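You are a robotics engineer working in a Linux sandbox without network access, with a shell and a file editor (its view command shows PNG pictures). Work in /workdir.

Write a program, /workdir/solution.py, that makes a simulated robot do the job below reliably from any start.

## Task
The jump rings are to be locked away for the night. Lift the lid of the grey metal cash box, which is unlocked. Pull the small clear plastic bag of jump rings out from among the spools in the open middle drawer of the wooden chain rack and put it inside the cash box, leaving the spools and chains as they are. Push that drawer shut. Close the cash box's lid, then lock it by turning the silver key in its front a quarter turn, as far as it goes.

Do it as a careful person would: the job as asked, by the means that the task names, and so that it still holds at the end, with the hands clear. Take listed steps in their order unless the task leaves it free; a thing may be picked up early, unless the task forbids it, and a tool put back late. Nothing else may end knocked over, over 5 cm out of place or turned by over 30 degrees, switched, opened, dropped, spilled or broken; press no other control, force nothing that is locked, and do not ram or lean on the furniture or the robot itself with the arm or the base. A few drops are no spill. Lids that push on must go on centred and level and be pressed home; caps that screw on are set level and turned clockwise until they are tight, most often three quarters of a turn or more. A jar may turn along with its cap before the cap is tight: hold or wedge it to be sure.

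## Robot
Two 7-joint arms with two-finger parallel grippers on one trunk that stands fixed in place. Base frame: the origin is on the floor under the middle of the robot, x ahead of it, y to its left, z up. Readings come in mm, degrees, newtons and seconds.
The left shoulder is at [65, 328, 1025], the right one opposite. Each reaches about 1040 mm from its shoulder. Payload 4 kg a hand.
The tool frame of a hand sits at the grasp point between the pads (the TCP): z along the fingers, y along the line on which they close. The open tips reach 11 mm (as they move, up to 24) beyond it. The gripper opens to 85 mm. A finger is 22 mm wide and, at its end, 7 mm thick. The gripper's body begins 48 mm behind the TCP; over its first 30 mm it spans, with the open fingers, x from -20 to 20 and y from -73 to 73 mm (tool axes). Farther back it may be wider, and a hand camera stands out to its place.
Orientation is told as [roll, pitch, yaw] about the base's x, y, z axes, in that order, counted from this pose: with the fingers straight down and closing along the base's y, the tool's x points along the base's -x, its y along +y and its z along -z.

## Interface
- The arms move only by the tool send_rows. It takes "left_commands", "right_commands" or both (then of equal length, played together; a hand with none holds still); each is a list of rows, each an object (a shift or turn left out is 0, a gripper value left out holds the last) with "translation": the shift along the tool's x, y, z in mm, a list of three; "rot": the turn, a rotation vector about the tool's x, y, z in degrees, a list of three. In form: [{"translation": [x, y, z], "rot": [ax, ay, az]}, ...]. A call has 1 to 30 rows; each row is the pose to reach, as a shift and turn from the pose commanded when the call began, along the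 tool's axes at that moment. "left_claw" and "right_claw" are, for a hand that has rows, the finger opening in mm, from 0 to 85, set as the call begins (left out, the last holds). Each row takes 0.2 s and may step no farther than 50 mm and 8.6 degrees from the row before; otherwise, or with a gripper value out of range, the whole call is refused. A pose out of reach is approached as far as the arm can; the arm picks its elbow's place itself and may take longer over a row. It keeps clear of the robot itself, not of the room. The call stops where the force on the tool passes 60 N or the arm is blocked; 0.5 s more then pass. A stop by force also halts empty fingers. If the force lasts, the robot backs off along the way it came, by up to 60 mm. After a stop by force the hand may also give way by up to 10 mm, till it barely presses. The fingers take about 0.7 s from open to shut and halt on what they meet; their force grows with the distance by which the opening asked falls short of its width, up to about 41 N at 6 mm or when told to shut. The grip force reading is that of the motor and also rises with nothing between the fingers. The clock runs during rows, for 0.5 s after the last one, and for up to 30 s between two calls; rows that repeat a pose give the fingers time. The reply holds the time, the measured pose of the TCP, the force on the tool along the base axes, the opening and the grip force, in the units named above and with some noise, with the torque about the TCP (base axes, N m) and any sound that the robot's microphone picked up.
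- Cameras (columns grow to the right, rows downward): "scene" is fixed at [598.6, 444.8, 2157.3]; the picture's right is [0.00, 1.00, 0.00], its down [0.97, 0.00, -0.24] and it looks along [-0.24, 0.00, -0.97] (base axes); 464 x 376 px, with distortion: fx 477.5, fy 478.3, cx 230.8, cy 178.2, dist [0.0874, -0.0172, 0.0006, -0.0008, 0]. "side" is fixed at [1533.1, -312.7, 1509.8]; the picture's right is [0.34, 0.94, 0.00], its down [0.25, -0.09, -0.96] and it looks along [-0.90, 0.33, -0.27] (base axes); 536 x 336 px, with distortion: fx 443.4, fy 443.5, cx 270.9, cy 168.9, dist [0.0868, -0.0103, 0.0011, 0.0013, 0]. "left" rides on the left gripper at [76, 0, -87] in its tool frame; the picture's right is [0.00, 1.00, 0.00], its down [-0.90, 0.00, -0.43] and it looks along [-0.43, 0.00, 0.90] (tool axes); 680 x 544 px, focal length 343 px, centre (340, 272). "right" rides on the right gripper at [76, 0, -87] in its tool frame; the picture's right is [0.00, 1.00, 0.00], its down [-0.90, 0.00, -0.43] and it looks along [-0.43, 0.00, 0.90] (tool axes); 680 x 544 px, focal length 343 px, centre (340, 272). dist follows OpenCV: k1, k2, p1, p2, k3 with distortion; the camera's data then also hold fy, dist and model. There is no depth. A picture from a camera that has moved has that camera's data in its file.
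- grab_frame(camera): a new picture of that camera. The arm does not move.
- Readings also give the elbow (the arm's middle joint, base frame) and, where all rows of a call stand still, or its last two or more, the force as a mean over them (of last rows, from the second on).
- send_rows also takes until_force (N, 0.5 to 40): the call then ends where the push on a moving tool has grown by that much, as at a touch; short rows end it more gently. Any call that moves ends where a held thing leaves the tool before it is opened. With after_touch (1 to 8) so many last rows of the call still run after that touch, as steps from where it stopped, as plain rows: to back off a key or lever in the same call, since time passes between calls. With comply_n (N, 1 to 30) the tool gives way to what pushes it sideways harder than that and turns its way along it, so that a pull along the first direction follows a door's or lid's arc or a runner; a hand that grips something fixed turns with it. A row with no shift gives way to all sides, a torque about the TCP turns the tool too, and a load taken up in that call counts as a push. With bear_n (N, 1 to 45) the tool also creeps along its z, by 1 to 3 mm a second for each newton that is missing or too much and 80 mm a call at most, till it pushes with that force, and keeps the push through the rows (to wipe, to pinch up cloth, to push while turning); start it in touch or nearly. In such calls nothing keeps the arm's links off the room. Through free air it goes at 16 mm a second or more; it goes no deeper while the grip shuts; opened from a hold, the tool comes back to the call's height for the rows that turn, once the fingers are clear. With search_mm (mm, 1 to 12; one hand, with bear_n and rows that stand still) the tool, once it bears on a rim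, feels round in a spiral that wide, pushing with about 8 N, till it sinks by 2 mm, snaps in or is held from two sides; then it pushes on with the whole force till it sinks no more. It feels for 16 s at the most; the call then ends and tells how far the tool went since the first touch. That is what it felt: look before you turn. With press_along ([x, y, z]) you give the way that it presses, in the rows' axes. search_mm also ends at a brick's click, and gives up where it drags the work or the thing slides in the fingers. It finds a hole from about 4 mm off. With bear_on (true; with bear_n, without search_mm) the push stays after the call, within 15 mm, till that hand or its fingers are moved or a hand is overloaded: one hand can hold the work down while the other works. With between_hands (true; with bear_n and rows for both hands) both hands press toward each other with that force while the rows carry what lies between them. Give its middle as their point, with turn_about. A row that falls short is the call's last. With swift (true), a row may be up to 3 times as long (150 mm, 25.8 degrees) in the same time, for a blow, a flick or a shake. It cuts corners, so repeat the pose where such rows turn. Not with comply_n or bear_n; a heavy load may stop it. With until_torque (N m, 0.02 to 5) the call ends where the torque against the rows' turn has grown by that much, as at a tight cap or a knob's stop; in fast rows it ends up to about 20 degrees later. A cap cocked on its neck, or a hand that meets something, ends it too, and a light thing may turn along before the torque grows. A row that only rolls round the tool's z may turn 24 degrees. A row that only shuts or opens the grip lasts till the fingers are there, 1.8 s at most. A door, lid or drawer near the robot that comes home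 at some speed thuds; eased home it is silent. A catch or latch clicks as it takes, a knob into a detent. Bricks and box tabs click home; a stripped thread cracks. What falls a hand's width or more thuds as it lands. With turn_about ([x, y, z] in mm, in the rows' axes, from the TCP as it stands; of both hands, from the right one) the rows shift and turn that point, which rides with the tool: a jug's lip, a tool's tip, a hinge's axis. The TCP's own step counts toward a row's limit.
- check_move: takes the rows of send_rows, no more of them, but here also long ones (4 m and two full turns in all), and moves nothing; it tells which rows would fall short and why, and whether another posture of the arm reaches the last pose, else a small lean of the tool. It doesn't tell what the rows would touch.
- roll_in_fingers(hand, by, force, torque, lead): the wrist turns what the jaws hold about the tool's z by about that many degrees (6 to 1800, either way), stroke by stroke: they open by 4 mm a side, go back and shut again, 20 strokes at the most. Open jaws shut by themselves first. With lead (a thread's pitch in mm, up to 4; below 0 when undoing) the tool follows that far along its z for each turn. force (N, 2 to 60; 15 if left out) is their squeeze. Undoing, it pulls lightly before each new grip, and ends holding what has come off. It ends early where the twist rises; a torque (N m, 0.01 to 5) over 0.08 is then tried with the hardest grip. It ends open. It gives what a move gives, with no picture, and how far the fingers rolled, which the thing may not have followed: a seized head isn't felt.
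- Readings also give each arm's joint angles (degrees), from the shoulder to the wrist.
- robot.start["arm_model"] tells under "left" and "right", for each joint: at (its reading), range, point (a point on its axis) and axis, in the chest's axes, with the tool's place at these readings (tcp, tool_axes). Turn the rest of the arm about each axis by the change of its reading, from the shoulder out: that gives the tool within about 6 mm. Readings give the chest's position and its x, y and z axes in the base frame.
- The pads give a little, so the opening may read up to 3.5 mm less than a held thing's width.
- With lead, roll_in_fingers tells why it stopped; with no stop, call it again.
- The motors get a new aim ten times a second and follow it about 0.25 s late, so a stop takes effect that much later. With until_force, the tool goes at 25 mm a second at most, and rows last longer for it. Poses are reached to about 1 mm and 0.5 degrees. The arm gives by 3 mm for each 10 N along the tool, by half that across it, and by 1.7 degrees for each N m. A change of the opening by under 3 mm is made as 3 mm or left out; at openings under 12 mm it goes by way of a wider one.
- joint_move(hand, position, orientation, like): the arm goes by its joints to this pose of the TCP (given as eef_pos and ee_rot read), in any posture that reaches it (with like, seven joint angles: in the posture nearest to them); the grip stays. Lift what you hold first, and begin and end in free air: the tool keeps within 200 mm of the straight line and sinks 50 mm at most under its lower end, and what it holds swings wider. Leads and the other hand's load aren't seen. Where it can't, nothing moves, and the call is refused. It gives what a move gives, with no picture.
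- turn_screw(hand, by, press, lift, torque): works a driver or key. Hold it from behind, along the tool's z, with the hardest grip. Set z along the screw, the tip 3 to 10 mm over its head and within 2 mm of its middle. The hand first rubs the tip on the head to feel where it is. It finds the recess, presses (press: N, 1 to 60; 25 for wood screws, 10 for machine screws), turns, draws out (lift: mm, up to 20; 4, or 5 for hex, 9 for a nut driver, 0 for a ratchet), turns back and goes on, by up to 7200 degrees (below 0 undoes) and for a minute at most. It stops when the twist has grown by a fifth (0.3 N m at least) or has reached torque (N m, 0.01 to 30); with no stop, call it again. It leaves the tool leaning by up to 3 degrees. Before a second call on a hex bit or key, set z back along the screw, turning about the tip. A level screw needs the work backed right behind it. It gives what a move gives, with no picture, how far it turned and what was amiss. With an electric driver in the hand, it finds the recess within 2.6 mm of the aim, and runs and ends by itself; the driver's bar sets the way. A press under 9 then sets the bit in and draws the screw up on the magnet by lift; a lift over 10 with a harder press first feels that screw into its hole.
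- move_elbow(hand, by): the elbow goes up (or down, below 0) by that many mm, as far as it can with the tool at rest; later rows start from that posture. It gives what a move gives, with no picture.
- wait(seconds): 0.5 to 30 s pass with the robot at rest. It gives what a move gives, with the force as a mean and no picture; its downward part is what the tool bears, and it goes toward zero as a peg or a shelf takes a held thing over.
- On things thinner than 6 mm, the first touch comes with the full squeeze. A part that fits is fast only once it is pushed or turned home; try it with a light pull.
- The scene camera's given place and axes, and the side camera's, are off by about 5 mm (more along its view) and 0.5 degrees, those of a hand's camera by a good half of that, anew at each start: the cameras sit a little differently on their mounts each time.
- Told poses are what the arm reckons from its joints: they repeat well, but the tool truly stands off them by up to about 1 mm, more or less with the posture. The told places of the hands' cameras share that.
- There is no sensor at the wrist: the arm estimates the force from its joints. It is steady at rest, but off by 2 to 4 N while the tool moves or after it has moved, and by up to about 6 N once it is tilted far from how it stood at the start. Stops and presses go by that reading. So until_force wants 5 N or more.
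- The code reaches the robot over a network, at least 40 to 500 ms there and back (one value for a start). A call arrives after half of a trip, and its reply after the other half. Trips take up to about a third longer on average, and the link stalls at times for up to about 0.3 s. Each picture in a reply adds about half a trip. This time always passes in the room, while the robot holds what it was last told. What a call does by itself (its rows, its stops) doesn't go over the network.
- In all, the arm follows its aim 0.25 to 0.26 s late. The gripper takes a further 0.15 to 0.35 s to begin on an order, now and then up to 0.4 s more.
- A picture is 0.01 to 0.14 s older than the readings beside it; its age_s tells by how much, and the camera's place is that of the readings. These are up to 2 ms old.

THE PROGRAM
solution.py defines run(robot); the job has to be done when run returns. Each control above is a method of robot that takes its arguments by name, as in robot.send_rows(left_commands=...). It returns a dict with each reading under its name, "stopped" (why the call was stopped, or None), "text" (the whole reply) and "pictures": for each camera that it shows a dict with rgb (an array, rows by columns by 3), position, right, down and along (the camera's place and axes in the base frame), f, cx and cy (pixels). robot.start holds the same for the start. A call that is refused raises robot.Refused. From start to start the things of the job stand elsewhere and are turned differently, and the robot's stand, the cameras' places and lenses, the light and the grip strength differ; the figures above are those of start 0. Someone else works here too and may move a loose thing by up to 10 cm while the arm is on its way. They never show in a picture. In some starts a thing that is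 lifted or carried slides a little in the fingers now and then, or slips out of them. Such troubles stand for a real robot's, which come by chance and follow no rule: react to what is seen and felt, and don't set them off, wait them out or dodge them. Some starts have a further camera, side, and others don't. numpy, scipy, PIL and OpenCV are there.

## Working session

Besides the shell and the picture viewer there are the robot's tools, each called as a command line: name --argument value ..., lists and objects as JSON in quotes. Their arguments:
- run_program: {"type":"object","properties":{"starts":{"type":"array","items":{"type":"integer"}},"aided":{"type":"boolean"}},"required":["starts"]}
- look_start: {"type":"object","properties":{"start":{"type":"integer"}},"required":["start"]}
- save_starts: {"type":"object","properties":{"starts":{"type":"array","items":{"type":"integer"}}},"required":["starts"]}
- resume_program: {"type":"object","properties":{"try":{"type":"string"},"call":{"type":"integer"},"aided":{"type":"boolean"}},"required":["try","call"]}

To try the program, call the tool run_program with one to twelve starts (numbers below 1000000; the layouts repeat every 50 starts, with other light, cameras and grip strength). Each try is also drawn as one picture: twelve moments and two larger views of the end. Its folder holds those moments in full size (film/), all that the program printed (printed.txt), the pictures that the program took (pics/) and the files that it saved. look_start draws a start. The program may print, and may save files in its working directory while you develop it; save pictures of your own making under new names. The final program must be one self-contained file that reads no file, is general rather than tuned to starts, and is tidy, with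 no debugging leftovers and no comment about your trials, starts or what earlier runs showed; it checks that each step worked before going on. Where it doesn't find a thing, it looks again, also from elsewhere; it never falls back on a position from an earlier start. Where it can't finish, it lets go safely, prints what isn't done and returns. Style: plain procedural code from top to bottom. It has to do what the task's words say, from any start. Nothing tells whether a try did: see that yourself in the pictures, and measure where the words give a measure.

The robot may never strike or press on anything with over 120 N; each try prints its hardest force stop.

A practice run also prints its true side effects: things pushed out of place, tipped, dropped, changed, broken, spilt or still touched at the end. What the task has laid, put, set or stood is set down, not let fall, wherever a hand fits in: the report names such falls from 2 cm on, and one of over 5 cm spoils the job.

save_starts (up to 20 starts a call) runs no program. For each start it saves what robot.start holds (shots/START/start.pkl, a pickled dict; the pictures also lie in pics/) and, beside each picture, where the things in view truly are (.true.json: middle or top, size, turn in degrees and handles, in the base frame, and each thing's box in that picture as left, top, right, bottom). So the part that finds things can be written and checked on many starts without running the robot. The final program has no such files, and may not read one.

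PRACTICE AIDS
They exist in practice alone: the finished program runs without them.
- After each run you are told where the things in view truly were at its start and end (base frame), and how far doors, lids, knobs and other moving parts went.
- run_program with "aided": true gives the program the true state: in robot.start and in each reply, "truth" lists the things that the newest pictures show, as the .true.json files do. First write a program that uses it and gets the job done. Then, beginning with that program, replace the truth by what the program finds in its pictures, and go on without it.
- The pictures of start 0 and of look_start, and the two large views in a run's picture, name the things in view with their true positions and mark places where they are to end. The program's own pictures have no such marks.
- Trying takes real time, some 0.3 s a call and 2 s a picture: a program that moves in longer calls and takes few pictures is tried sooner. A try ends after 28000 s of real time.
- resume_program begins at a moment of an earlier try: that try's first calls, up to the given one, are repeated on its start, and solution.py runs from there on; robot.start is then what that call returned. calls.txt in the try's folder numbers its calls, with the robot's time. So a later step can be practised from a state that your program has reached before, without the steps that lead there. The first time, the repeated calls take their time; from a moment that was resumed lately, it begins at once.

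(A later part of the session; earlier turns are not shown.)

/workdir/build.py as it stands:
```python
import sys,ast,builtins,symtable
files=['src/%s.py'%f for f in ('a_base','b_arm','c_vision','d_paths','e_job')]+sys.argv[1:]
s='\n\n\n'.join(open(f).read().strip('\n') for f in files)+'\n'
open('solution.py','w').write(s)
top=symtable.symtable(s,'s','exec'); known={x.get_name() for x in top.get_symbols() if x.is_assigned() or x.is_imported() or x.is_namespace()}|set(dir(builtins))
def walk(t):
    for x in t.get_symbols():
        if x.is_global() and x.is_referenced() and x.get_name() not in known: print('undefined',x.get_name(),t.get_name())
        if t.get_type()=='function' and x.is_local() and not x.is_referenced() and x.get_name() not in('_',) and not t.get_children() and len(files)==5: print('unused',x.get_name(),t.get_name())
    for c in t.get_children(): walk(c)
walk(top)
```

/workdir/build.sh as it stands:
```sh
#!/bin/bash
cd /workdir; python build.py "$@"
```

```bash
cd /workdir && ./build.sh | grep undefined; awk 'length>120' solution.py; md5sum solution.py; cp solution.py final_048.py; rm -rf src_048; cp -r src src_048; sed -n '/^def lower_paths/,/^def key_path/p;/^def lower_lid/,/^def close_lid/p' solution.py
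```

```text
19a65e200eb35f74cb91d9d2862cff96  solution.py
def lower_paths(slant):
    """The stages of closing the lid: it is pinched at its front wall, then handed over to the lower finger."""
    def along(angles, slants, edge, depths, gap, n):
        steps = np.linspace(*zip(angles, slants, depths), n)
        return [lid_pose(a, s, edge, d, gap) for a, s, d in steps]

    stages = [[lid_pose(LID_OPEN, slant, (-25, 55), -90, 16)],
              [lid_pose(LID_OPEN, slant, RIM_PINCH, -28, 16)],
              [lid_pose(LID_OPEN, slant, RIM_PINCH, 12, 16)],
              along((LID_OPEN, 65), (slant, 147), RIM_PINCH, (12, 12), 16, 15),
              along((62, 62), (142, 134), RIM_EDGE, (14, 7), 24, 4),
              along((60, 55), (128, 100), RIM_EDGE, (10, 9), 32, 7),
              along((51, 27), (97, 80), RIM_EDGE, (9, 8), 44, 7)
              + along((24, 14), (74, 64), LIP_EDGE, (7.5, 7.5), 44, 7),
              along((12, 4), (62, 54), LIP_EDGE, (7, 7), 44, 6)
              + along((3, -1.5), (53, 48.5), LIP_EDGE, (7, 7), 44, 16),
              [lid_pose(0, 50, (-28, 54), 7, 44), lid_pose(0, 50, (-50, 150), 7, 44)]]
    return [placed(world['box'], stage) for stage in stages]


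def key_path(first, last, depth, tilt):
def lower_lid(hand, option):
    """Pinch the lid's front wall, tip it on to the lower finger and ease it down; tells whether that went through."""
    stages = lower_paths(*option)
    if not (move(hand, stages[1] + stages[2], step=10) and grip(hand, 12) > 13 and move(hand, stages[3])):
        return False
    for stage, claw, angle in ((4, 24, 62), (5, 32, 58)):
        grip(hand, claw)
        world['box'][4] = angle
        refine_box(hand, 8)
        if not move(hand, lower_paths(*option)[stage], step=10):
            return False
    if not move(hand, lower_paths(*option)[6], claw=44, step=10):
        return False
    world['box'][4] = 14
    refine_box(hand, 4)
    for _ in range(3):
        stages = lower_paths(*option)
        if move(hand, stages[7], step=10, until_force=7):
            return move(hand, stages[8], step=20)
        world['box'][:3] -= 3 * frame(world['box'])[1][:, 0]
    return False


def close_lid():
```

run_program --starts '[728,729,730,731,732,733,734,735]'

```text
start 728: the program ran to its end; ended at 284 s after 100 calls; force stops 0; side effects: none; picture: runs/048_start728/film.png
truly, at the start (base frame, mm): cash box lid middle [570.0, -56.0, 1016.0], turned to -0.0 degrees (shut 0.0, open 105.0); small bag of jump rings middle [510.0, 450.0, 1111.0], turned 31.0 degrees; middle chain drawer middle [471.0, 409.0, 1106.0], slid to 125.0 (shut 0.0, open 125.0); cash box key middle [481.0, -44.0, 969.0], turned to 90.0 degrees (shut 0.0, open 90.0); blue enamel chain middle [429.0, 325.0, 1124.0]; red enamel chain middle [430.0, 345.0, 1125.0]; green bead chain middle [429.0, 305.0, 1123.0]; rainbow enamel chain middle [430.0, 365.0, 1127.0]; pink bead chain middle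 [429.0, 286.0, 1124.0]; gold paperclip chain middle [430.0, 385.0, 1127.0]; turquoise bead chain middle [430.0, 267.0, 1125.0]; green enamel chain middle [430.0, 404.0, 1126.0]; right looped gold chain middle [432.0, 344.0, 1064.0]; gold rolo chain middle [429.0, 443.0, 1124.0]; red enamel chain spool middle [496.0, 352.0, 1109.0], turned -90.0 degrees; garnet bead chain spool middle [495.0, 279.0, 1102.0], turned -90.0 degrees
truly, at the end (base frame, mm): cash box lid middle [566.0, -56.0, 1016.0], turned to -0.0 degrees (shut 0.0, open 105.0); small bag of jump rings middle [588.0, -92.0, 943.0], turned -5.0 degrees; middle chain drawer middle [596.0, 409.0, 1106.0], slid to 0.0 (shut 0.0, open 125.0); cash box key middle [476.0, -45.0, 974.0], turned to 0.0 degrees (shut 0.0, open 90.0); rose gold oval chain middle [590.0, 308.0, 1249.0]; chunky paperclip chain middle [590.0, 347.0, 1248.0]; long oval chain middle [589.0, 369.0, 1245.0]; rose gold heart chain middle [590.0, 268.0, 1251.0]; gold disc chain middle [590.0, 388.0, 1248.0]; large gold paperclip chain middle [590.0, 249.0, 1248.0]; gold heart chain middle [589.0, 406.0, 1244.0]; gold twist chain middle [589.0, 427.0, 1246.0]; double paperclip chain middle [589.0, 447.0, 1246.0]; double gold cable chain middle [587.0, 466.0, 1232.0]; white marquise chain middle [589.0, 486.0, 1245.0]
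truly, parts that move: cash box lid turns from 0 (shut) to 105 (open) degrees: -0 at the start, -0 to 105 on the way, -0 at the end; middle chain drawer slides from 0 (shut) to 125 (open) mm: 125 at the start, -0 to 125 on the way, 0 at the end; cash box key turns from 0 (shut) to 90 (open) degrees: 90 at the start, -0 to 90 on the way, 0 at the end; welder power key slides from 0 (shut) to 2 (open) mm: -0 at the start, -0 to -0 on the way, -0 at the end; top chain drawer slides from 0 (shut) to 125 (open) mm: 0 at the start, 0 to 0 on the way, 0 at the end

start 729: the program ran to its end; ended at 209 s after 63 calls; force stops 0; side effects: zip bag was dropped, not set down; small bag of jump rings was let fall 18 cm into its place; picture: runs/048_start729/film.png
truly, at the start (base frame, mm): cash box lid middle [702.0, -228.0, 1016.0], turned to -0.0 degrees (shut 0.0, open 105.0); small bag of jump rings middle [660.0, 300.0, 1111.0], turned 31.0 degrees; middle chain drawer middle [621.0, 259.0, 1106.0], slid to 125.0 (shut 0.0, open 125.0); cash box key middle [613.0, -217.0, 969.0], turned to 90.0 degrees (shut 0.0, open 90.0); green bead chain middle [579.0, 155.0, 1123.0]; gold cable chain spool middle [646.0, 341.0, 1102.0], turned -90.0 degrees; gold rolo chain spool middle [645.0, 307.0, 1102.0], turned -90.0 degrees; gold ring chain spool middle [650.0, 373.0, 1102.0], turned -90.0 degrees; green enamel chain spool middle [646.0, 271.0, 1102.0], turned -90.0 degrees; gold bar chain spool middle [644.0, 410.0, 1102.0], turned -90.0 degrees; red enamel chain spool middle [646.0, 202.0, 1109.0], turned -90.0 degrees; gold wheat chain spool middle [678.0, 325.0, 1102.0], turned -90.0 degrees; short empty spool middle [677.0, 357.0, 1093.0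], turned -90.0 degrees; fine gold chain spool middle [675.0, 391.0, 1104.0], turned -90.0 degrees; gold figaro chain spool middle [676.0, 290.0, 1102.0], turned -90.0 degrees; gold curb chain spool middle [674.0, 421.0, 1104.0], turned -90.0 degrees
truly, at the end (base frame, mm): cash box lid middle [835.0, -237.0, 1075.0], turned to 105.0 degrees (shut 0.0, open 105.0); small bag of jump rings middle [606.0, -69.0, 941.0], turned -136.0 degrees; cash box top [710.0, -227.0, 943.0], turned -94.0 degrees; middle chain drawer middle [621.0, 259.0, 1106.0], slid to 125.0 (shut 0.0, open 125.0); cash box key middle [613.0, -218.0, 969.0], turned to 90.0 degrees (shut 0.0, open 90.0)
truly, parts that move: cash box lid turns from 0 (shut) to 105 (open) degrees: -0 at the start, -0 to 105 on the way, 105 at the end; middle chain drawer slides from 0 (shut) to 125 (open) mm: 125 at the start, 125 to 125 on the way, 125 at the end; cash box key turns from 0 (shut) to 90 (open) degrees: 90 at the start, 90 to 90 on the way, 90 at the end; welder power key slides from 0 (shut) to 2 (open) mm: -0 at the start, -0 to -0 on the way, -0 at the end; top chain drawer slides from 0 (shut) to 125 (open) mm: 0 at the start, 0 to 0 on the way, 0 at the end
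Not done: put the bag in it, shut the drawer, close the lid, lock the box (it is out of reach).

start 730: the program ran to its end; ended at 281 s after 100 calls; force stops 0; side effects: none; picture: runs/048_start730/film.png
truly, at the start (base frame, mm): cash box lid middle [615.0, 12.0, 1016.0], turned to -0.0 degrees (shut 0.0, open 105.0); small bag of jump rings middle [560.0, 450.0, 1111.0], turned 31.0 degrees; middle chain drawer middle [521.0, 409.0, 1106.0], slid to 125.0 (shut 0.0, open 125.0); cash box key middle [525.0, 0.0, 969.0], turned to 90.0 degrees (shut 0.0, open 90.0); blue enamel chain middle [479.0, 325.0, 1124.0]; red enamel chain middle [480.0, 345.0, 1125.0]; green bead chain middle [479.0, 305.0, 1123.0]; rainbow enamel chain middle [480.0, 365.0, 1127.0]; pink bead chain middle [479.0, 286.0, 1124.0]; gold paperclip chain middle [480.0, 385.0, 1127.0]; turquoise bead chain middle [480.0, 267.0, 1125.0]; green enamel chain middle [480.0, 404.0, 1126.0]; right looped gold chain middle [482.0, 344.0, 1064.0]; gold figaro chain middle [480.0, 423.0, 1125.0]; garnet bead chain middle [479.0, 246.0, 1124.0]; red enamel chain spool middle [546.0, 352.0, 1109.0], turned -90.0 degrees
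truly, at the end (base frame, mm): cash box lid middle [611.0, 16.0, 1016.0], turned to -0.0 degrees (shut 0.0, open 105.0); small bag of jump rings middle [640.0, -11.0, 943.0], turned 12.0 degrees; middle chain drawer middle [646.0, 409.0, 1106.0], slid to 0.0 (shut 0.0, open 125.0); cash box key middle [522.0, 4.0, 974.0], turned to -0.0 degrees (shut 0.0, open 90.0)
truly, parts that move: cash box lid turns from 0 (shut) to 105 (open) degrees: -0 at the start, -0 to 105 on the way, -0 at the end; middle chain drawer slides from 0 (shut) to 125 (open) mm: 125 at the start, -0 to 125 on the way, 0 at the end; cash box key turns from 0 (shut) to 90 (open) degrees: 90 at the start, -0 to 90 on the way, -0 at the end; top chain drawer slides from 0 (shut) to 125 (open) mm: 0 at the start, 0 to 0 on the way, 0 at the end; bottom chain drawer slides from 0 (shut) to 125 (open) mm: 0 at the start, 0 to 0 on the way, 0 at the end

start 731: the program ran to its end; ended at 302 s after 103 calls; force stops 0; side effects: none; picture: runs/048_start731/film.png
truly, at the start (base frame, mm): cash box lid middle [636.0, -209.0, 1016.0], turned to -0.0 degrees (shut 0.0, open 105.0); small bag of jump rings middle [560.0, 300.0, 1111.0], turned 31.0 degrees; middle chain drawer middle [521.0, 259.0, 1106.0], slid to 125.0 (shut 0.0, open 125.0); cash box key middle [549.0, -188.0, 969.0], turned to 90.0 degrees (shut 0.0, open 90.0); gold cable chain middle [480.0, 333.0, 1126.0]; gold ring chain middle [480.0, 354.0, 1125.0]; gold wheat chain middle [480.0, 315.0, 1127.0]; gold bar chain middle [479.0, 373.0, 1124.0]; gold rolo chain middle [479.0, 293.0, 1124.0]; fine gold chain middle [479.0, 394.0, 1124.0]; gold figaro chain middle [480.0, 273.0, 1125.0];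 left looped gold chain middle [482.0, 318.0, 1062.0]; double gold curb chain middle [480.0, 414.0, 1128.0]; green enamel chain middle [480.0, 254.0, 1126.0]; gold cable chain spool middle [546.0, 341.0, 1102.0], turned -90.0 degrees; gold rolo chain spool middle [545.0, 307.0, 1102.0], turned -90.0 degrees
truly, at the end (base frame, mm): cash box lid middle [633.0, -208.0, 1016.0], turned to -0.0 degrees (shut 0.0, open 105.0); small bag of jump rings middle [652.0, -248.0, 943.0], turned -10.0 degrees; middle chain drawer middle [646.0, 259.0, 1106.0], slid to 0.0 (shut 0.0, open 125.0); cash box key middle [545.0, -187.0, 974.0], turned to -0.0 degrees (shut 0.0, open 90.0)
truly, parts that move: cash box lid turns from 0 (shut) to 105 (open) degrees: -0 at the start, -0 to 105 on the way, -0 at the end; middle chain drawer slides from 0 (shut) to 125 (open) mm: 125 at the start, -0 to 125 on the way, 0 at the end; cash box key turns from 0 (shut) to 90 (open) degrees: 90 at the start, -0 to 90 on the way, -0 at the end; welder power key slides from 0 (shut) to 2 (open) mm: -0 at the start, -0 to -0 on the way, -0 at the end; top chain drawer slides from 0 (shut) to 125 (open) mm: 0 at the start, 0 to 0 on the way, 0 at the end

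start 732: the program ran to its end; ended at 289 s after 102 calls; force stops 0; side effects: none; picture: runs/048_start732/film.png
truly, at the start (base frame, mm): cash box lid middle [654.0, -176.0, 1016.0], turned to -0.0 degrees (shut 0.0, open 105.0); small bag of jump rings middle [610.0, 450.0, 1111.0], turned 31.0 degrees; middle chain drawer middle [571.0, 409.0, 1106.0], slid to 125.0 (shut 0.0, open 125.0); cash box key middle [567.0, -152.0, 969.0], turned to 90.0 degrees (shut 0.0, open 90.0); blue enamel chain middle [529.0, 325.0, 1124.0]; red enamel chain middle [530.0, 345.0, 1125.0]; green bead chain middle [529.0, 305.0, 1123.0]; pink bead chain middle [529.0, 286.0, 1124.0]; turquoise bead chain middle [530.0, 267.0, 1125.0]; green enamel chain middle [530.0, 404.0, 1126.0]; right looped gold chain middle [532.0, 344.0, 1064.0]; gold figaro chain middle [530.0, 423.0, 1125.0]; garnet bead chain middle [529.0, 246.0, 1124.0]; gold cable chain middle [530.0, 483.0, 1126.0]; red enamel chain spool middle [596.0, 352.0, 1109.0], turned -90.0 degrees; garnet bead chain spool middle [595.0, 279.0, 1102.0], turned -90.0 degrees
truly, at the end (base frame, mm): cash box lid middle [649.0, -182.0, 1016.0], turned to -0.0 degrees (shut 0.0, open 105.0); small bag of jump rings middle [667.0, -226.0, 943.0], turned -7.0 degrees; middle chain drawer middle [696.0, 409.0, 1106.0], slid to 0.0 (shut 0.0, open 125.0); cash box key middle [561.0, -161.0, 974.0], turned to -0.0 degrees (shut 0.0, open 90.0)
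truly, parts that move: cash box lid turns from 0 (shut) to 105 (open) degrees: -0 at the start, -0 to 105 on the way, -0 at the end; middle chain drawer slides from 0 (shut) to 125 (open) mm: 125 at the start, -0 to 125 on the way, 0 at the end; cash box key turns from 0 (shut) to 90 (open) degrees: 90 at the start, -0 to 90 on the way, -0 at the end; welder power key slides from 0 (shut) to 2 (open) mm: -0 at the start, -0 to -0 on the way, -0 at the end; weld energy dial turns from 0 (shut) to 90 (open) degrees: 0 at the start, 0 to 0 on the way, 0 at the end; top chain drawer slides from 0 (shut) to 125 (open) mm: 0 at the start, 0 to 0 on the way, 0 at the end

start 733: the program ran to its end; ended at 278 s after 107 calls; force stops 0; side effects: none; picture: runs/048_start733/film.png
truly, at the start (base frame, mm): cash box lid middle [599.0, -132.0, 1016.0], turned to -0.0 degrees (shut 0.0, open 105.0); small bag of jump rings middle [560.0, 400.0, 1111.0], turned 31.0 degrees; middle chain drawer middle [521.0, 359.0, 1106.0], slid to 125.0 (shut 0.0, open 125.0); cash box key middle [511.0, -150.0, 969.0], turned to 90.0 degrees (shut 0.0, open 90.0); gold paperclip chain middle [480.0, 335.0, 1127.0]; green enamel chain middle [480.0, 354.0, 1126.0]; rainbow enamel chain middle [480.0, 315.0, 1127.0]; gold figaro chain middle [480.0, 373.0, 1125.0]; red enamel chain middle [480.0, 295.0, 1125.0]; gold rolo chain middle [479.0, 393.0, 1124.0]; blue enamel chain middle [479.0, 275.0, 1124.0]; green bead chain middle [479.0, 255.0, 1123.0]; gold wheat chain middle [480.0, 415.0, 1127.0]; right looped gold chain middle [482.0, 294.0, 1064.0]; left looped gold chain middle [482.0, 418.0, 1062.0]; red enamel chain spool middle [546.0, 302.0, 1109.0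], turned -90.0 degrees
truly, at the end (base frame, mm): cash box lid middle [595.0, -132.0, 1016.0], turned to -0.0 degrees (shut 0.0, open 105.0); small bag of jump rings middle [643.0, -205.0, 943.0], turned 18.0 degrees; cash box top [602.0, -129.0, 943.0], turned -77.0 degrees; middle chain drawer middle [646.0, 359.0, 1106.0], slid to 0.0 (shut 0.0, open 125.0); cash box key middle [507.0, -150.0, 974.0], turned to 0.0 degrees (shut 0.0, open 90.0)
truly, parts that move: cash box lid turns from 0 (shut) to 105 (open) degrees: -0 at the start, -0 to 105 on the way, -0 at the end; middle chain drawer slides from 0 (shut) to 125 (open) mm: 125 at the start, -0 to 125 on the way, 0 at the end; cash box key turns from 0 (shut) to 90 (open) degrees: 90 at the start, -0 to 90 on the way, 0 at the end; top chain drawer slides from 0 (shut) to 125 (open) mm: 0 at the start, 0 to 0 on the way, 0 at the end; welder power key slides from 0 (shut) to 2 (open) mm: -0 at the start, -0 to -0 on the way, -0 at the end

start 734: the program ran to its end; ended at 278 s after 102 calls; force stops 0; side effects: none; picture: runs/048_start734/film.png
truly, at the start (base frame, mm): cash box lid middle [648.0, -242.0, 1016.0], turned to -0.0 degrees (shut 0.0, open 105.0); small bag of jump rings middle [610.0, 250.0, 1111.0], turned 31.0 degrees; middle chain drawer middle [571.0, 209.0, 1106.0], slid to 125.0 (shut 0.0, open 125.0); cash box key middle [559.0, -260.0, 969.0], turned to 90.0 degrees (shut 0.0, open 90.0); gold wheat chain middle [530.0, 265.0, 1127.0]; left looped gold chain middle [532.0, 268.0, 1062.0]; green enamel chain middle [530.0, 204.0, 1126.0]; gold paperclip chain middle [530.0, 185.0, 1127.0]; gold bar chain spool middle [594.0, 360.0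, 1102.0], turned -90.0 degrees; gold cable chain spool middle [596.0, 291.0, 1102.0], turned -90.0 degrees; gold ring chain spool middle [600.0, 323.0, 1102.0], turned -90.0 degrees; gold rolo chain spool middle [595.0, 257.0, 1102.0], turned -90.0 degrees; green enamel chain spool middle [596.0, 221.0, 1102.0], turned -90.0 degrees; fine gold chain spool middle [625.0, 341.0, 1104.0], turned -90.0 degrees; gold curb chain spool middle [624.0, 371.0, 1104.0], turned -90.0 degrees; short empty spool middle [627.0, 307.0, 1093.0], turned -90.0 degrees
truly, at the end (base frame, mm): cash box lid middle [644.0, -239.0, 1016.0], turned to -0.0 degrees (shut 0.0, open 105.0); small bag of jump rings middle [681.0, -294.0, 944.0], turned 16.0 degrees; cash box top [651.0, -236.0, 943.0], turned -77.0 degrees; middle chain drawer middle [696.0, 209.0, 1106.0], slid to 0.0 (shut 0.0, open 125.0); cash box key middle [555.0, -257.0, 974.0], turned to 0.0 degrees (shut 0.0, open 90.0)
truly, parts that move: cash box lid turns from 0 (shut) to 105 (open) degrees: -0 at the start, -0 to 105 on the way, -0 at the end; middle chain drawer slides from 0 (shut) to 125 (open) mm: 125 at the start, -0 to 125 on the way, 0 at the end; cash box key turns from 0 (shut) to 90 (open) degrees: 90 at the start, -0 to 90 on the way, 0 at the end; top chain drawer slides from 0 (shut) to 125 (open) mm: 0 at the start, 0 to 0 on the way, 0 at the end

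start 735: the program ran to its end; ended at 289 s after 102 calls; force stops 0; side effects: none; picture: runs/048_start735/film.png
truly, at the start (base frame, mm): cash box lid middle [629.0, -197.0, 1016.0], turned to -0.0 degrees (shut 0.0, open 105.0); small bag of jump rings middle [560.0, 300.0, 1111.0], turned 31.0 degrees; middle chain drawer middle [521.0, 259.0, 1106.0], slid to 125.0 (shut 0.0, open 125.0); cash box key middle [541.0, -217.0, 969.0], turned to 90.0 degrees (shut 0.0, open 90.0); gold cable chain middle [480.0, 333.0, 1126.0]; gold ring chain middle [480.0, 354.0, 1125.0]; gold wheat chain middle [480.0, 315.0, 1127.0]; gold bar chain middle [479.0, 373.0, 1124.0]; gold rolo chain middle [479.0, 293.0, 1124.0]; fine gold chain middle [479.0, 394.0, 1124.0]; gold figaro chain middle [480.0, 273.0, 1125.0]; left looped gold chain middle [482.0, 318.0, 1062.0]; double gold curb chain middle [480.0, 414.0, 1128.0]; green enamel chain middle [480.0, 254.0, 1126.0]; rainbow enamel chain middle [480.0, 215.0, 1127.0]; gold cable chain spool middle [546.0, 341.0, 1102.0], turned -90.0 degrees
truly, at the end (base frame, mm): cash box lid middle [622.0, -200.0, 1016.0], turned to -0.0 degrees (shut 0.0, open 105.0); small bag of jump rings middle [654.0, -223.0, 943.0], turned 17.0 degrees; cash box top [629.0, -197.0, 943.0], turned -76.0 degrees; middle chain drawer middle [646.0, 259.0, 1106.0], slid to 0.0 (shut 0.0, open 125.0); cash box key middle [534.0, -220.0, 974.0], turned to -0.0 degrees (shut 0.0, open 90.0)
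truly, parts that move: cash box lid turns from 0 (shut) to 105 (open) degrees: -0 at the start, -0 to 105 on the way, -0 at the end; middle chain drawer slides from 0 (shut) to 125 (open) mm: 125 at the start, -0 to 125 on the way, 0 at the end; cash box key turns from 0 (shut) to 90 (open) degrees: 90 at the start, -0 to 90 on the way, -0 at the end; top chain drawer slides from 0 (shut) to 125 (open) mm: 0 at the start, 0 to 0 on the way, 0 at the end
```

```bash
cd /workdir && md5sum solution.py final_048.py && wc -l solution.py && ls runs/048_start729 runs/048_start729/pics && cat runs/048_start729/printed.txt && tail -30 runs/048_start729/calls.txt
```

```text
19a65e200eb35f74cb91d9d2862cff96  solution.py
19a65e200eb35f74cb91d9d2862cff96  final_048.py
1012 solution.py
runs/048_start729:
calls.txt
film
film.png
pics
printed.txt
solution.py

runs/048_start729/pics:
000_left.json
000_left.png
000_right.json
000_right.png
000_scene.json
000_scene.png
000_side.json
000_side.png
007_left.json
007_left.png
008_right.json
008_right.png
009_scene.json
009_scene.png
010_side.json
010_side.png
011_left.json
011_left.png
012_right.json
012_right.png
015_left.json
015_left.png
017_left.json
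017_left.png
025_right.json
025_right.png
028_right.json
028_right.png
036_right.json
036_right.png
041_left.json
041_left.png
044_left.json
044_left.png
046_left.json
046_left.png
050_left.json
050_left.png
053_left.json
053_left.png
062_left.json
062_left.png
065_left.json
065_left.png
Not done: put the bag in it, shut the drawer, close the lid, lock the box (it is out of reach).
34 124.7 s send_rows
35 125.2 s grab_frame
36 128.9 s joint_move
37 131.2 s joint_move
38 131.7 s grab_frame
39 134.0 s send_rows
40 137.5 s send_rows
41 137.9 s grab_frame
42 140.7 s send_rows
43 142.1 s send_rows
44 145.0 s send_rows
45 146.7 s send_rows
46 155.7 s send_rows
47 158.7 s joint_move
48 159.1 s grab_frame
49 165.4 s joint_move
50 165.8 s grab_frame
51 170.9 s joint_move
52 174.3 s joint_move
53 179.2 s send_rows
54 182.6 s send_rows
55 185.3 s send_rows
56 188.2 s send_rows
57 189.9 s send_rows
58 192.2 s send_rows
59 198.3 s send_rows
60 200.0 s send_rows
61 202.3 s send_rows
62 205.8 s joint_move
63 208.3 s joint_move
```

```bash
cd /workdir && cat src/e_job.py
```

```text
# ---------------------------------------------------------------- finding things

def look(hand):
    return as_view(grab(hand), hand)


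def unfold():
    """Draw both hands up and toward their shoulders, fold the arms with the cameras on top, and calibrate those."""
    for hand in HANDS:
        p, R = tool_pose(hand)
        outward = (p - shoulder_of(hand)) * (1, 1, 0)
        outward /= np.linalg.norm(outward)
        tipped = Rotation.from_rotvec(np.cross(outward, (0, 0, 8)), degrees=True).as_matrix() @ R
        move(hand, [(p - 80 * outward + (0, 0, 80), tipped)])
        if world['reading']['stopped'] or not joint_leg(hand, joints(hand), PARK, 3):
            raise GiveUp('an arm was stopped on its way')
    world['mount'] = {hand: calibrate(hand, [world['robot'].start, grab(hand)]) for hand in HANDS}


def locate(shots):
    """Search the whole table for the rack and the shut box in (reading, camera) pairs; tells whether both show."""
    views = [as_view(*shot) for shot in shots]
    rack, sure = fit(views, rack_parts, (550, 100, TABLE, 0, DRAWER_TRAVEL), (500, 800, 0, 85, 0), 16, 100000)
    box, surer = fit(views, box_parts, (550, 100, TABLE, 0, 0, 90), (500, 800, 0, 85, 0, 0), 16, 100000, grey_lid)
    if min(sure, surer) > 0.17:
        world.update(rack=rack, box=box)
    return 'box' in world


def survey():
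    """Find the box and the rack from afar, with the hands' cameras panned if need be, and then from close by."""
    start = world['robot'].start
    shots = [(start, camera) for camera in start['pictures']]
    shots += [(grab(camera), camera) for camera in start['pictures'] if camera not in HANDS]
    for pan in (0, 30, -30):
        for hand in HANDS:
            travel(hand, PARK + (0, 0, 0, 0, pan, 0, 0))
            shots.append((grab(hand), hand))
            travel(hand, PARK)
        if locate(shots):
            try:
                inspect_rack()
                inspect_box()
                return
            except GiveUp:
                travel(world.pop('busy', 'left'), PARK)
                del world['rack'], world['box']
    raise GiveUp('the cash box or the rack is not to be found')


def overviews(name, target, distance, hands):
    """Views of a thing, each from somewhere else, for as long as the caller asks for more."""
    options = list(VIEWS)
    for _ in range(3):
        hand, option = stand_by(lambda *o: view_path(world[name], target, distance, *o), options, hands)
        options = [o for o in options if o[1][0] != option[0]]
        yield look(hand)
    raise GiveUp('the %s is not to be seen' % name)


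def inspect_rack():
    for view in overviews('rack', (30, 0, 200), 310, HANDS):
        place, quality = fit([view], rack_parts, world['rack'], (60, 60, 2, 10, 5), 7, 10000)
        if quality > 0.3:
            world['rack'] = place
            return


def inspect_drawer():
    """Measure how far the drawer is out."""
    for view in overviews('rack', (70, 0, 200), 330, HANDS):
        place, quality = fit([view], rack_parts, np.r_[world['rack'][:4], 60], (0, 0, 0, 0, 70), 2, 200)
        if quality > 0.2:
            world['rack'] = place
            return


def inspect_box(hands=HANDS):
    """Find the box again, open or shut, even if it has been moved; gives the view of it."""
    x, y, _, yaw = world['box'][:4]
    for view in overviews('box', (85, 0, 60), 360, hands):
        fits = [fit([view], box_parts, (x, y, TABLE, yaw, lid, 45), (130, 130, 3, 30, 2, 50), 10, 25000)
                for lid in (0, LID_OPEN)]
        place, quality = max(fits, key=lambda f: f[1])
        if quality > 0.42:
            world['box'] = place
            return view


def refine_box(hand, lid_play=0):
    """Correct the box's place from close by; tells whether it was seen there."""
    x, y, _, yaw, lid, _ = world['box']
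    place, quality = fit([look(hand)], box_parts, (x, y, TABLE, yaw, lid, 45), (11, 11, 3, 3, lid_play, 50), 2, 6000)
    seen = quality > 0.4 and np.abs(place[:2] - (x, y)).max() < 10
    if seen:
        world['box'] = place
    return seen


def approach_box(path_of, options, claw, hands=HANDS, moving=None):
    """Bring a hand to the first pose of a path, and do so anew if it doesn't see the box where it stood."""
    for again in (False, True):
        hand, option = stand_by(path_of, options, hands, moving)
        grip(hand, claw)
        if refine_box(hand) or again:
            return hand, option
        inspect_box(hands)


def refine_bag(hand):
    """Correct the bag's place from over it; tells whether it was seen there."""
    place, quality = fit_bag([look(hand)], world['bag'], (22, 10, 0, 12), 4000)
    if quality > 0.5:
        world['bag'] = place
    return quality > 0.5


def approach_bag():
    """Search the drawer, stretch by stretch, till an open hand hovers over the bag and sees it edge on."""
    origin, axes = frame(world['rack'])
    among = np.r_[origin + axes @ (40, 0, DRAWER_FLOOR + BAG_HEIGHT), world['rack'][3]]
    for middle in (0, 90, -90):
        hand, option = stand_by(lambda *o: scan_path(middle, *o), SCANS)
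        views = [look(hand) for pose in scan_path(middle, *option) if move(hand, [pose], 85)]
        world['bag'], quality = fit_bag(views, among, (40, 165, 0, 90), 60000)
        if quality > 0.36:
            hand, option = stand_by(pinch_path, PINCHES)
            if refine_bag(hand):
                grip(hand, 22)
                return hand, option
    raise GiveUp('the bag is not to be seen in the drawer')


def spot_fallen_bag():
    """Look for the bag on the table between rack and box, from two places; tells whether it lies there."""
    for view in itertools.islice(overviews('rack', (50, -300, 0), 320, HANDS), 2):
        world['bag'], quality = fit_fallen_bag(view)
        if quality > 0.38:
            return True
    return False


def holding(hand):
    return opening(hand) > 0.25


# ---------------------------------------------------------------- the steps

def raise_lid(hand, option):
    """Slip a finger under the lid's lip and raise the lid past its balance; tells whether all of that went through."""
    if not (move(hand, lift_path(*option)[1:2], until_force=10) and refine_box(hand)):
        return False
    path = lift_path(*option)
    return move(hand, path[1:4], step=10) and move(hand, path[4:], step=25)


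def open_lid():
    for _ in range(4):
        hand, option = approach_box(lift_path, LIFTS, 50, moving='lid')
        if not raise_lid(hand, option):
            withdraw(hand)
        inspect_box()
        if world['box'][4] > 90:
            return
    raise GiveUp('the lid stays down')


def take_bag():
    """Pinch the bag's top edge and draw it up out of its gap; gives the hand that has it and ways to lay it down."""
    for _ in range(4):
        hand, option = approach_bag()
        if move(hand, pinch_path(*option)[1:2], until_force=10) and refine_bag(hand):
            path = pinch_path(*option)
            move(hand, path[1:3], step=5, until_force=12)
            if 0.25 < grip(hand, 0) < 5:
                p, R = tool_pose(hand)
                corners = [(x * BAG_WIDTH / 2, 0, -z * BAG_HEIGHT) for x in (-1, 1) for z in (0, 1)]
                world['held'] = (world['bag'][:3] + corners @ turn('z', world['bag'][3]).T - p) @ R
                if move(hand, path[3:4], step=6) and move(hand, path[4:], step=20) and holding(hand):
                    return hand, LAYS
                del world['held']
            grip(hand, 22)
        move(hand, pinch_path(*option)[:1])
    raise GiveUp('the bag does not stay in the fingers')


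def take_fallen_bag():
    """Nip the bag lightly by its long edges and lift it flat; gives the hand that has it and ways to lay it down."""
    for _ in range(6):
        hand, (way, tilt) = stand_by(nip_path, NIPS)
        path = nip_path(way, tilt)
        if move(hand, path[1:2], BAG_WIDTH + 12, until_force=10):
            move(hand, path[2:], step=1.5, until_force=6)
            for claw in (BAG_WIDTH + 3, BAG_WIDTH - 2.5):
                p, R = tool_pose(hand)
                move(hand, [(p, R)] * 8, claw, bear_n=5, press_along=(-R[2]).tolist())
            if move(hand, path[1:2], step=3) and world['reading'][hand + '_grasp_force'] > 1.5:
                corners = [(x * BAG_HEIGHT / 2, y * BAG_WIDTH / 2, 0) for x in (-1, 1) for y in (-1, 1)]
                world['held'] = (world['bag'][:3] + corners @ turn('z', world['bag'][3]).T - p) @ R
                move(hand, path[:1], step=15)
                return hand, [(0, (heading, 0, tilt, 0)) for heading in range(0, 360, 20)]
        grip(hand, BAG_WIDTH + 12)
        move(hand, path[:1])
        if not spot_fallen_bag():
            break
    raise GiveUp('the fallen bag does not come off the table')


def lay_bag(hand, lays):
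    """Carry the bag to the box, low over drawer and table, and lay it on the box's floor."""
    carries = [(extra + back / 4, (back, *option)) for extra, option in lays for back in (0, 70, 150)]
    _, (back, *option), _ = plan(lambda *o: carry_path(hand, *o), carries, (hand,), onward=True)
    move(hand, carry_path(hand, back, *option)[1:3], step=25, swing=5)
    if holding(hand) and not refine_box(hand):
        inspect_box((hand,))
        _, option = stand_by(lay_path, lays, (hand,))
    path = lay_path(*option)
    if holding(hand) and move(hand, path[1:2], step=20):
        move(hand, path[2:3], step=1.5, until_force=6)
        del world['held']
        for wider in (11, 14):
            grip(hand, opening(hand) + wider)
        move(hand, path[3:], step=20)
    world.pop('held', None)


def stow_bag():
    """Take the bag from the drawer, or from the table if it has slipped there, till it is seen in the box."""
    for attempt in range(4):
        hand, lays = take_fallen_bag() if attempt and spot_fallen_bag() else take_bag()
        lay_bag(hand, lays)
        if pale_area(inspect_box()) > 400:
            return
    raise GiveUp('the bag is not in the box')


def shut_drawer():
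    """Push a cheek of the drawer with shut fingers till the drawer is home."""
    for _ in range(3):
        hand, option = stand_by(push_path, PUSHES, moving='drawer')
        path = push_path(*option)
        if move(hand, path[1:2], claw=0) and move(hand, path[2:3], step=10, until_force=30):
            move(hand, path[3:4], step=4, until_force=15)
        move(hand, path[4:])
        world['rack'][4] = 0
        inspect_drawer()
        if world['rack'][4] < 7:
            return
    raise GiveUp('the drawer stays out')


def lower_lid(hand, option):
    """Pinch the lid's front wall, tip it on to the lower finger and ease it down; tells whether that went through."""
    stages = lower_paths(*option)
    if not (move(hand, stages[1] + stages[2], step=10) and grip(hand, 12) > 13 and move(hand, stages[3])):
        return False
    for stage, claw, angle in ((4, 24, 62), (5, 32, 58)):
        grip(hand, claw)
        world['box'][4] = angle
        refine_box(hand, 8)
        if not move(hand, lower_paths(*option)[stage], step=10):
            return False
    if not move(hand, lower_paths(*option)[6], claw=44, step=10):
        return False
    world['box'][4] = 14
    refine_box(hand, 4)
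    for _ in range(3):
        stages = lower_paths(*option)
        if move(hand, stages[7], step=10, until_force=7):
            return move(hand, stages[8], step=20)
        world['box'][:3] -= 3 * frame(world['box'])[1][:, 0]
    return False


def close_lid():
    inspect_box()
    for _ in range(3):
        hand, option = approach_box(lambda slant: sum(lower_paths(slant), []), LOWERS, 34, moving='lid')
        if lower_lid(hand, option):
            world['box'][4] = 0
        else:
            withdraw(hand)
            world['box'][4] = LID_OPEN
        inspect_box()
        if world['box'][4] < 1.5:
            return
    raise GiveUp('the lid stays up')


def swing_key(first, last, depth, claw, least):
    """Grip the key's head and, if it is that wide, swing it round its axis; gives the width held at the end."""
    hand, option = approach_box(lambda tilt: key_path(first, last, depth, tilt), TURNS, claw)
    path, width = key_path(first, last, depth, *option), 0
    if move(hand, path[1:2]) and move(hand, path[2:3], step=10, until_force=10):
        if grip(hand, 0) > least and move(hand, path[3:-2]):
            width = opening(hand)
        grip(hand, opening(hand) + 14)
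    p, R = tool_pose(hand)
    move(hand, [(p - 30 * R[:, 2], R), path[-1]])
    refine_box(hand)
    return width


def lock_box():
    """Turn the level key half way by its edges, then by its faces till it stands upright at its stop."""
    for _ in range(3):
        swing_key(0, 42, 6, 34, 18)
        if 1.5 < swing_key(-22, 3, 10, 30, 1.5) < 5 and world['box'][5] < 25:
            return
    raise GiveUp('the key does not turn')


def withdraw(hand):
    """Open the fingers a little, and draw the hand back along them and up."""
    grip(hand, min(85, opening(hand) + 20))
    p, R = tool_pose(hand)
    move(hand, [(p - 35 * R[:, 2], R), (p - 60 * R[:, 2] + (0, 0, 70), R)], step=20)


def let_go():
    """Lower what the busy hand still holds till it touches, and take the hand away."""
    hand = world.get('busy', 'left')
    p, R = tool_pose(hand)
    if world.pop('held', None) is not None and holding(hand):
        move(hand, [(np.r_[p[:2], TABLE + 40], R)], step=10, until_force=7)
    withdraw(hand)


def run(robot):
    world.clear()
    world.update(robot=robot, reading=robot.start, model=robot.start['arm_model'])
    steps = [('open the cash box', open_lid), ('put the bag in it', stow_bag), ('shut the drawer', shut_drawer),
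             ('close the lid', close_lid), ('lock the box', lock_box)]
    try:
        unfold()
        survey()
        while steps:
            steps[0][1]()
            del steps[0]
    except (GiveUp, robot.Refused) as reason:
        print('Not done: %s (%s).' % (', '.join(name for name, _ in steps), reason))
    try:
        if steps:
            let_go()
        travel(world.get('busy', 'left'), PARK)
    except (GiveUp, robot.Refused) as reason:
        print('The arm is not folded away (%s).' % reason)
```

```bash
cd /workdir && cat src/a_base.py src/b_arm.py
```

```text
"""Lock the bag of jump rings away in the cash box.

Lengths are in mm and angles in degrees. A pose is a pair (position, rotation matrix).
Box frame: on the table under the key, x into the box, y to the left.
Rack frame: on the table under the open drawer, x into the rack, y to the left.
"""
import itertools

import cv2
import numpy as np
from scipy.spatial.transform import Rotation

HANDS = ('left', 'right')
DOWN = np.diag([-1.0, 1.0, -1.0])
TABLE = 940.0
PARK = np.array([0.0, -35.0, 0.0, 65.0, 0.0, 95.0, 0.0])

HINGE = np.array([169.0, 0.0, 54.0])
LID_OPEN = 105.0
LIP_Y = -60.0
LIP_EDGE = (-9.0, 57.0)
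RIM_EDGE = (4.0, 55.0)
RIM_PINCH = (6.5, 55.0)
KEY_HEAD = np.array([-23.0, 0.0, 30.0])
DRAWER_TRAVEL = 125.0
DRAWER_FLOOR = 140.0
BAG_WIDTH, BAG_HEIGHT = 42.0, 63.0
BLURS = np.array([1.0, 1.6, 2.6, 4.2, 7.0, 11.0, 18.0])
UNIT = np.float32(1024)

world = {}


class GiveUp(Exception):
    """A step can't be finished."""


# ---------------------------------------------------------------- geometry

def turn(axis, degrees):
    return Rotation.from_rotvec(np.radians(degrees) * np.eye(3)['xyz'.index(axis)]).as_matrix()


def aim(heading, tilt, roll=0.0):
    """Tool axes that point down, tilted forward along the heading, with the camera on top at roll 0."""
    return turn('z', heading) @ turn('y', -tilt) @ turn('z', 180) @ DOWN @ turn('z', roll)


def tip_length(opening):
    """How far the finger tips reach beyond the TCP."""
    return 24 + 57.15 * (np.sqrt(1 - (opening / 114.3 - 0.103) ** 2) - 0.9947)


def frame(place):
    """The pose of a thing at (x, y, z, yaw, ...)."""
    return np.array(place[:3], float), turn('z', place[3])


def placed(place, poses):
    """Poses in a thing's frame, told in the base frame."""
    origin, axes = frame(place)
    return [(origin + axes @ np.asarray(p, float), axes @ R) for p, R in poses]


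def subdivide(start, poses, step, swing):
    """Poses along the way, at most a step and a swing apart."""
    out = []
    for (p, R), (q, Q) in zip([start] + poses, poses):
        spin = Rotation.from_matrix(R.T @ Q).as_rotvec()
        n = int(np.ceil(max(1, np.linalg.norm(q - p) / step, np.degrees(np.linalg.norm(spin)) / swing)))
        out += [(p + (q - p) * k, R @ Rotation.from_rotvec(spin * k).as_matrix()) for k in np.arange(1, n + 1) / n]
    return out


# ---------------------------------------------------------------- the arms

def tool_pose(hand, reading=None):
    reading = reading or world['reading']
    R = Rotation.from_euler('xyz', reading[hand + '_ee_rot'], degrees=True).as_matrix() @ DOWN
    return np.array(reading[hand + '_eef_pos'], float), R


def joints(hand):
    return np.array(world['reading'][hand + '_joint angles'], float)


def opening(hand):
    return world['reading'][hand + '_width']


def forward(hand, q):
    """Joint points, joint axes, TCP and tool axes for a stack of postures."""
    model = world['model'][hand]
    R = np.tile(np.eye(3), (len(q), 1, 1))
    shift = np.tile(np.array(world['reading']['chest position'], float), (len(q), 1))
    points, axes = [], []
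    for i, (point, axis) in enumerate(zip(np.array(model['point']), np.array(model['axis']))):
        points.append(R @ point + shift)
        axes.append(R @ axis)
        R = R @ Rotation.from_rotvec(np.outer(np.radians(q[:, i] - model['at'][i]), axis)).as_matrix()
        shift = points[-1] - R @ point
    return np.stack(points, 1), np.stack(axes, 1), R @ model['tcp'] + shift, R @ np.array(model['tool_axes']).T


def shoulder_of(hand):
    return forward(hand, PARK[None])[0][0, 1]


def solve(hand, q, pose, rounds):
    """Move a stack of postures to a pose with the least joint motion; also gives how far each falls short."""
    low, high = np.array(world['model'][hand]['range']).T
    for _ in range(rounds):
        points, axes, p, R = forward(hand, q)
        error = np.hstack([pose[0] - p, 300 * Rotation.from_matrix(pose[1] @ R.transpose(0, 2, 1)).as_rotvec()])
        J = np.concatenate([np.cross(axes, p[:, None] - points), 300 * axes], 2)
        step = (J @ np.linalg.solve(J.transpose(0, 2, 1) @ J + 25 * np.eye(6), error[..., None]))[..., 0]
        step /= np.maximum(1, np.abs(step).max(1, keepdims=True) / 0.4)
        q = np.clip(q + np.degrees(step), low, high)
    return q, np.linalg.norm(error, axis=1)


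def arm_balls(hand, q, fingers):
    """Balls (centres, radii) that cover the arm from above the shoulder on."""
    points, _, p, R = forward(hand, q)
    shoulder, elbow, wrist = points[:, 1], points[:, 3], points[:, 5]
    links = [shoulder + (elbow - shoulder) * k for k in (0.35, 0.55, 0.8, 1)]
    links += [elbow + (wrist - elbow) * k for k in (0.25, 0.5, 0.75, 1)]
    tool = [(0, 0, -260, 50), (0, 0, -210, 46), (0, 0, -160, 46), (0, 0, -115, 38),
            (80, 0, -97, 28), (58, 0, -185, 32), (-50, 0, -125, 20)]
    if fingers:
        tool += [(0, 45, -55, 30), (0, -45, -55, 30), (0, 30, -5, 25), (0, -30, -5, 25), (0, 0, 10, 20)]
        tool += [(*corner, 10) for corner in world.get('held', ())]
    tool = np.array(tool, float)
    centres = np.concatenate([np.stack(links, 1), p[:, None] + tool[:, :3] @ R.transpose(0, 2, 1)], 1)
    return centres, np.r_[np.full(len(links), 55.0), tool[:, 3]]


def blocks(moving):
    """What the arms must keep off, as (pose, low corner, high corner), but for the part that is being moved."""
    base = (np.zeros(3), np.eye(3))
    out = [(base, (-2000, -2000, 0), (2000, 2000, TABLE - 15)), (base, (-70, -45, 0), (60, 45, 1620)),
           (base, (-70, -75, 1480), (110, 75, 1620))]
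    if 'rack' in world:
        rack = frame(world['rack'])
        shut = DRAWER_TRAVEL - world['rack'][4] * (moving != 'drawer')
        out += [(rack, (75, -205, 0), (330, 205, 250)), (rack, (100, -205, 250), (330, 205, 395)),
                (rack, (20, -205, 0), (75, 205, 110)), (rack, (shut - 60, -187, 105), (110, 187, 185)),
                (rack, (shut - 35, -187, 185), (shut - 19, 187, 230)),
                (rack, (shut - 50, 170, 185), (shut - 10, 187, 240)),
                (rack, (shut - 50, -187, 185), (shut - 10, -170, 240)),
                (rack, (30, 205, 0), (330, 480, 480)), (rack, (-2000, 480, 0), (330, 2000, 2000)),
                (rack, (380, -2000, 0), (2000, 2000, 2000))]
    if 'box' in world:
        box = frame(world['box'])
        out += [(box, (0, -125, 0), (4, 125, 54)), (box, (165, -125, 0), (169, 125, 54)),
                (box, (0, -125, 0), (169, -121, 54)), (box, (0, 121, 0), (169, 125, 54))]
        if moving != 'lid':
            hinge, = placed(world['box'], [(HINGE, turn('y', world['box'][4]))])
            out.append((hinge, (-178, -125, 0), (0, 125, 29)))
    return out


def clearance(hand, q, fingers=False, moving=None):
    """The least distance from the arm to the room and to the other arm, for each posture."""
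    centres, radii = arm_balls(hand, q, fingers)
    other = HANDS[hand == 'left']
    others, other_radii = arm_balls(other, PARK[None], True)
    gaps = [(np.linalg.norm(centres[:, :, None] - others[0], axis=3) - other_radii).min(2) - 25]
    for (origin, axes), low, high in blocks(moving):
        local = (centres - origin) @ axes
        gaps.append(np.linalg.norm(local - np.clip(local, low, high), axis=2))
    return (np.min(gaps, 0) - radii).min(1)


def rate(hand, path, moving=None, onward=False):
    """The best posture in which to begin a path, or onward the present one, and its cost."""
    low, high = np.array(world['model'][hand]['range']).T
    dx, dy, _ = path[0][0] - 200 * path[0][1][:, 2] - shoulder_of(hand)
    upright = np.array([np.degrees(np.arctan2(dy, dx)) * (1 if hand == 'right' else -1), 10, 0, 90, 0, 45, 0])
    scatter = np.random.default_rng(0).uniform(-1, 1, (40, 7)) * (70, 45, 70, 35, 80, 70, 110)
    seeds = joints(hand)[None] if onward else upright + scatter * np.linspace(0, 1.3, 40)[:, None]
    first, short = solve(hand, np.clip(seeds, low, high), path[0], 22)
    track = [first]
    for pose in subdivide(path[0], path[1:], 45, 14):
        q, miss = solve(hand, track[-1], pose, 3)
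        track.append(q)
        short = np.maximum(short, miss)
    track = np.array(track)
    room = clearance(hand, track.reshape(-1, 7), moving=moving).reshape(track.shape[:2]).min(0)
    slack = np.minimum(track - low, high - track).min(0)
    cost = 50 * short + 60 * (np.maximum(0, 1 - slack / (40, 30, 40, 20, 40, 20, 40)) ** 2).sum(1)
    cost += np.maximum(0, 35 - room) ** 2 / 15 + 400 * (room < 0)
    cost += np.abs(first - upright)[:, [0, 2, 4]] @ (0.05, 0.1, 0.04)
    cost += np.abs(np.diff(track, axis=0)).max((0, 2), initial=0) / 3
    return first[cost.argmin()], cost.min()


def plan(path_of, options, hands=HANDS, moving=None, onward=False):
    """Choose the hand, option and posture that suit a path best. Options are (extra cost, arguments)."""
    best = (400, None)
    for extra, option in sorted(options, key=lambda o: o[0]):
        for hand in hands:
            if extra < best[0]:
                q, cost = rate(hand, path_of(*option), moving, onward)
                cost += 8 * (hand != world.get('busy', hand))
                if cost + extra < best[0]:
                    best = (cost + extra, (hand, option, q))
    if best[1] is None:
        raise GiveUp('it is out of reach')
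    return best[1]


def travel(hand, goal):
    """Go through free air to a posture, by the clearest of many routes; tells whether it came to no stop."""
    start = joints(hand)
    detours = np.random.default_rng(0).uniform(-1, 1, (80, 7)) * (20, 30, 20, 30, 15, 35, 0) - (0, 15, 0, 0, 0, 0, 0)
    vias = (start + goal) / 2 + detours * np.linspace(0, 1.3, 80)[:, None]
    vias = np.clip(vias, *(np.array(world['model'][hand]['range']) + (5, -5)).T)
    lines = np.concatenate([np.linspace(start, vias, 12), np.linspace(vias, goal, 12)])
    room = np.minimum(clearance(hand, lines.reshape(-1, 7), fingers=True).reshape(24, -1), 50)
    choice = np.argmax(room.min(0) + room.mean(0) - np.linspace(0, 8, 80) - 5 * (np.arange(80) > 0))
    route = [start, vias[choice], goal] if choice else [start, goal]
    return all(np.abs(b - a).max() < 2 or joint_leg(hand, a, b, 3) for a, b in zip(route, route[1:]))


def joint_leg(hand, a, b, splits):
    """One straight move in joint space, in halves where the robot refuses it whole."""
    robot = world['robot']
    _, _, p, R = forward(hand, b[None])
    angles = Rotation.from_matrix(R[0] @ DOWN).as_euler('xyz', degrees=True)
    try:
        world['reading'] = robot.joint_move(hand=hand, position=p[0].tolist(), orientation=angles.tolist(),
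                                            like=b.tolist())
    except robot.Refused:
        if not splits:
            raise GiveUp('the arm finds no way')
        return joint_leg(hand, a, (a + b) / 2, splits - 1) and joint_leg(hand, (a + b) / 2, b, splits - 1)
    return not world['reading']['stopped']


def move(hand, poses, claw=None, step=35.0, swing=7.0, **limits):
    """Follow poses in straight lines; tells whether the hand got to the last one."""
    way = subdivide(tool_pose(hand), poses, step, swing)
    while way:
        p, R = tool_pose(hand)
        rows = [{'translation': (R.T @ (q - p)).tolist(),
                 'rot': Rotation.from_matrix(R.T @ Q).as_rotvec(degrees=True).tolist()} for q, Q in way[:30]]
        order = {hand + '_commands': rows, **limits}
        if claw is not None:
            order[hand + '_claw'], claw = claw, None
        world['reading'] = world['robot'].send_rows(**order)
        done = len(rows)
        if world['reading']['stopped']:
            if 'held' in world or 'left the tool' not in world['reading']['text']:
                return False
            done = 1 + int(np.argmin([np.linalg.norm(q - tool_pose(hand)[0]) for q, _ in way[:30]]))
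        way = subdivide(tool_pose(hand), way[done:], 45, 8.4)
    return np.linalg.norm(tool_pose(hand)[0] - poses[-1][0]) < 15


def grip(hand, claw):
    move(hand, [tool_pose(hand)], claw)
    return opening(hand)


def stand_by(path_of, options, hands=HANDS, moving=None):
    """Bring the hand that suits a path best to the path's first pose, with the other arm parked."""
    hand, option, posture = plan(path_of, options, hands, moving)
    if world.get('busy', hand) != hand and not travel(world['busy'], PARK):
        raise GiveUp('an arm was stopped on its way')
    world['busy'] = hand
    if not travel(hand, posture) and 'held' not in world:
        raise GiveUp('an arm was stopped on its way')
    return hand, option
```

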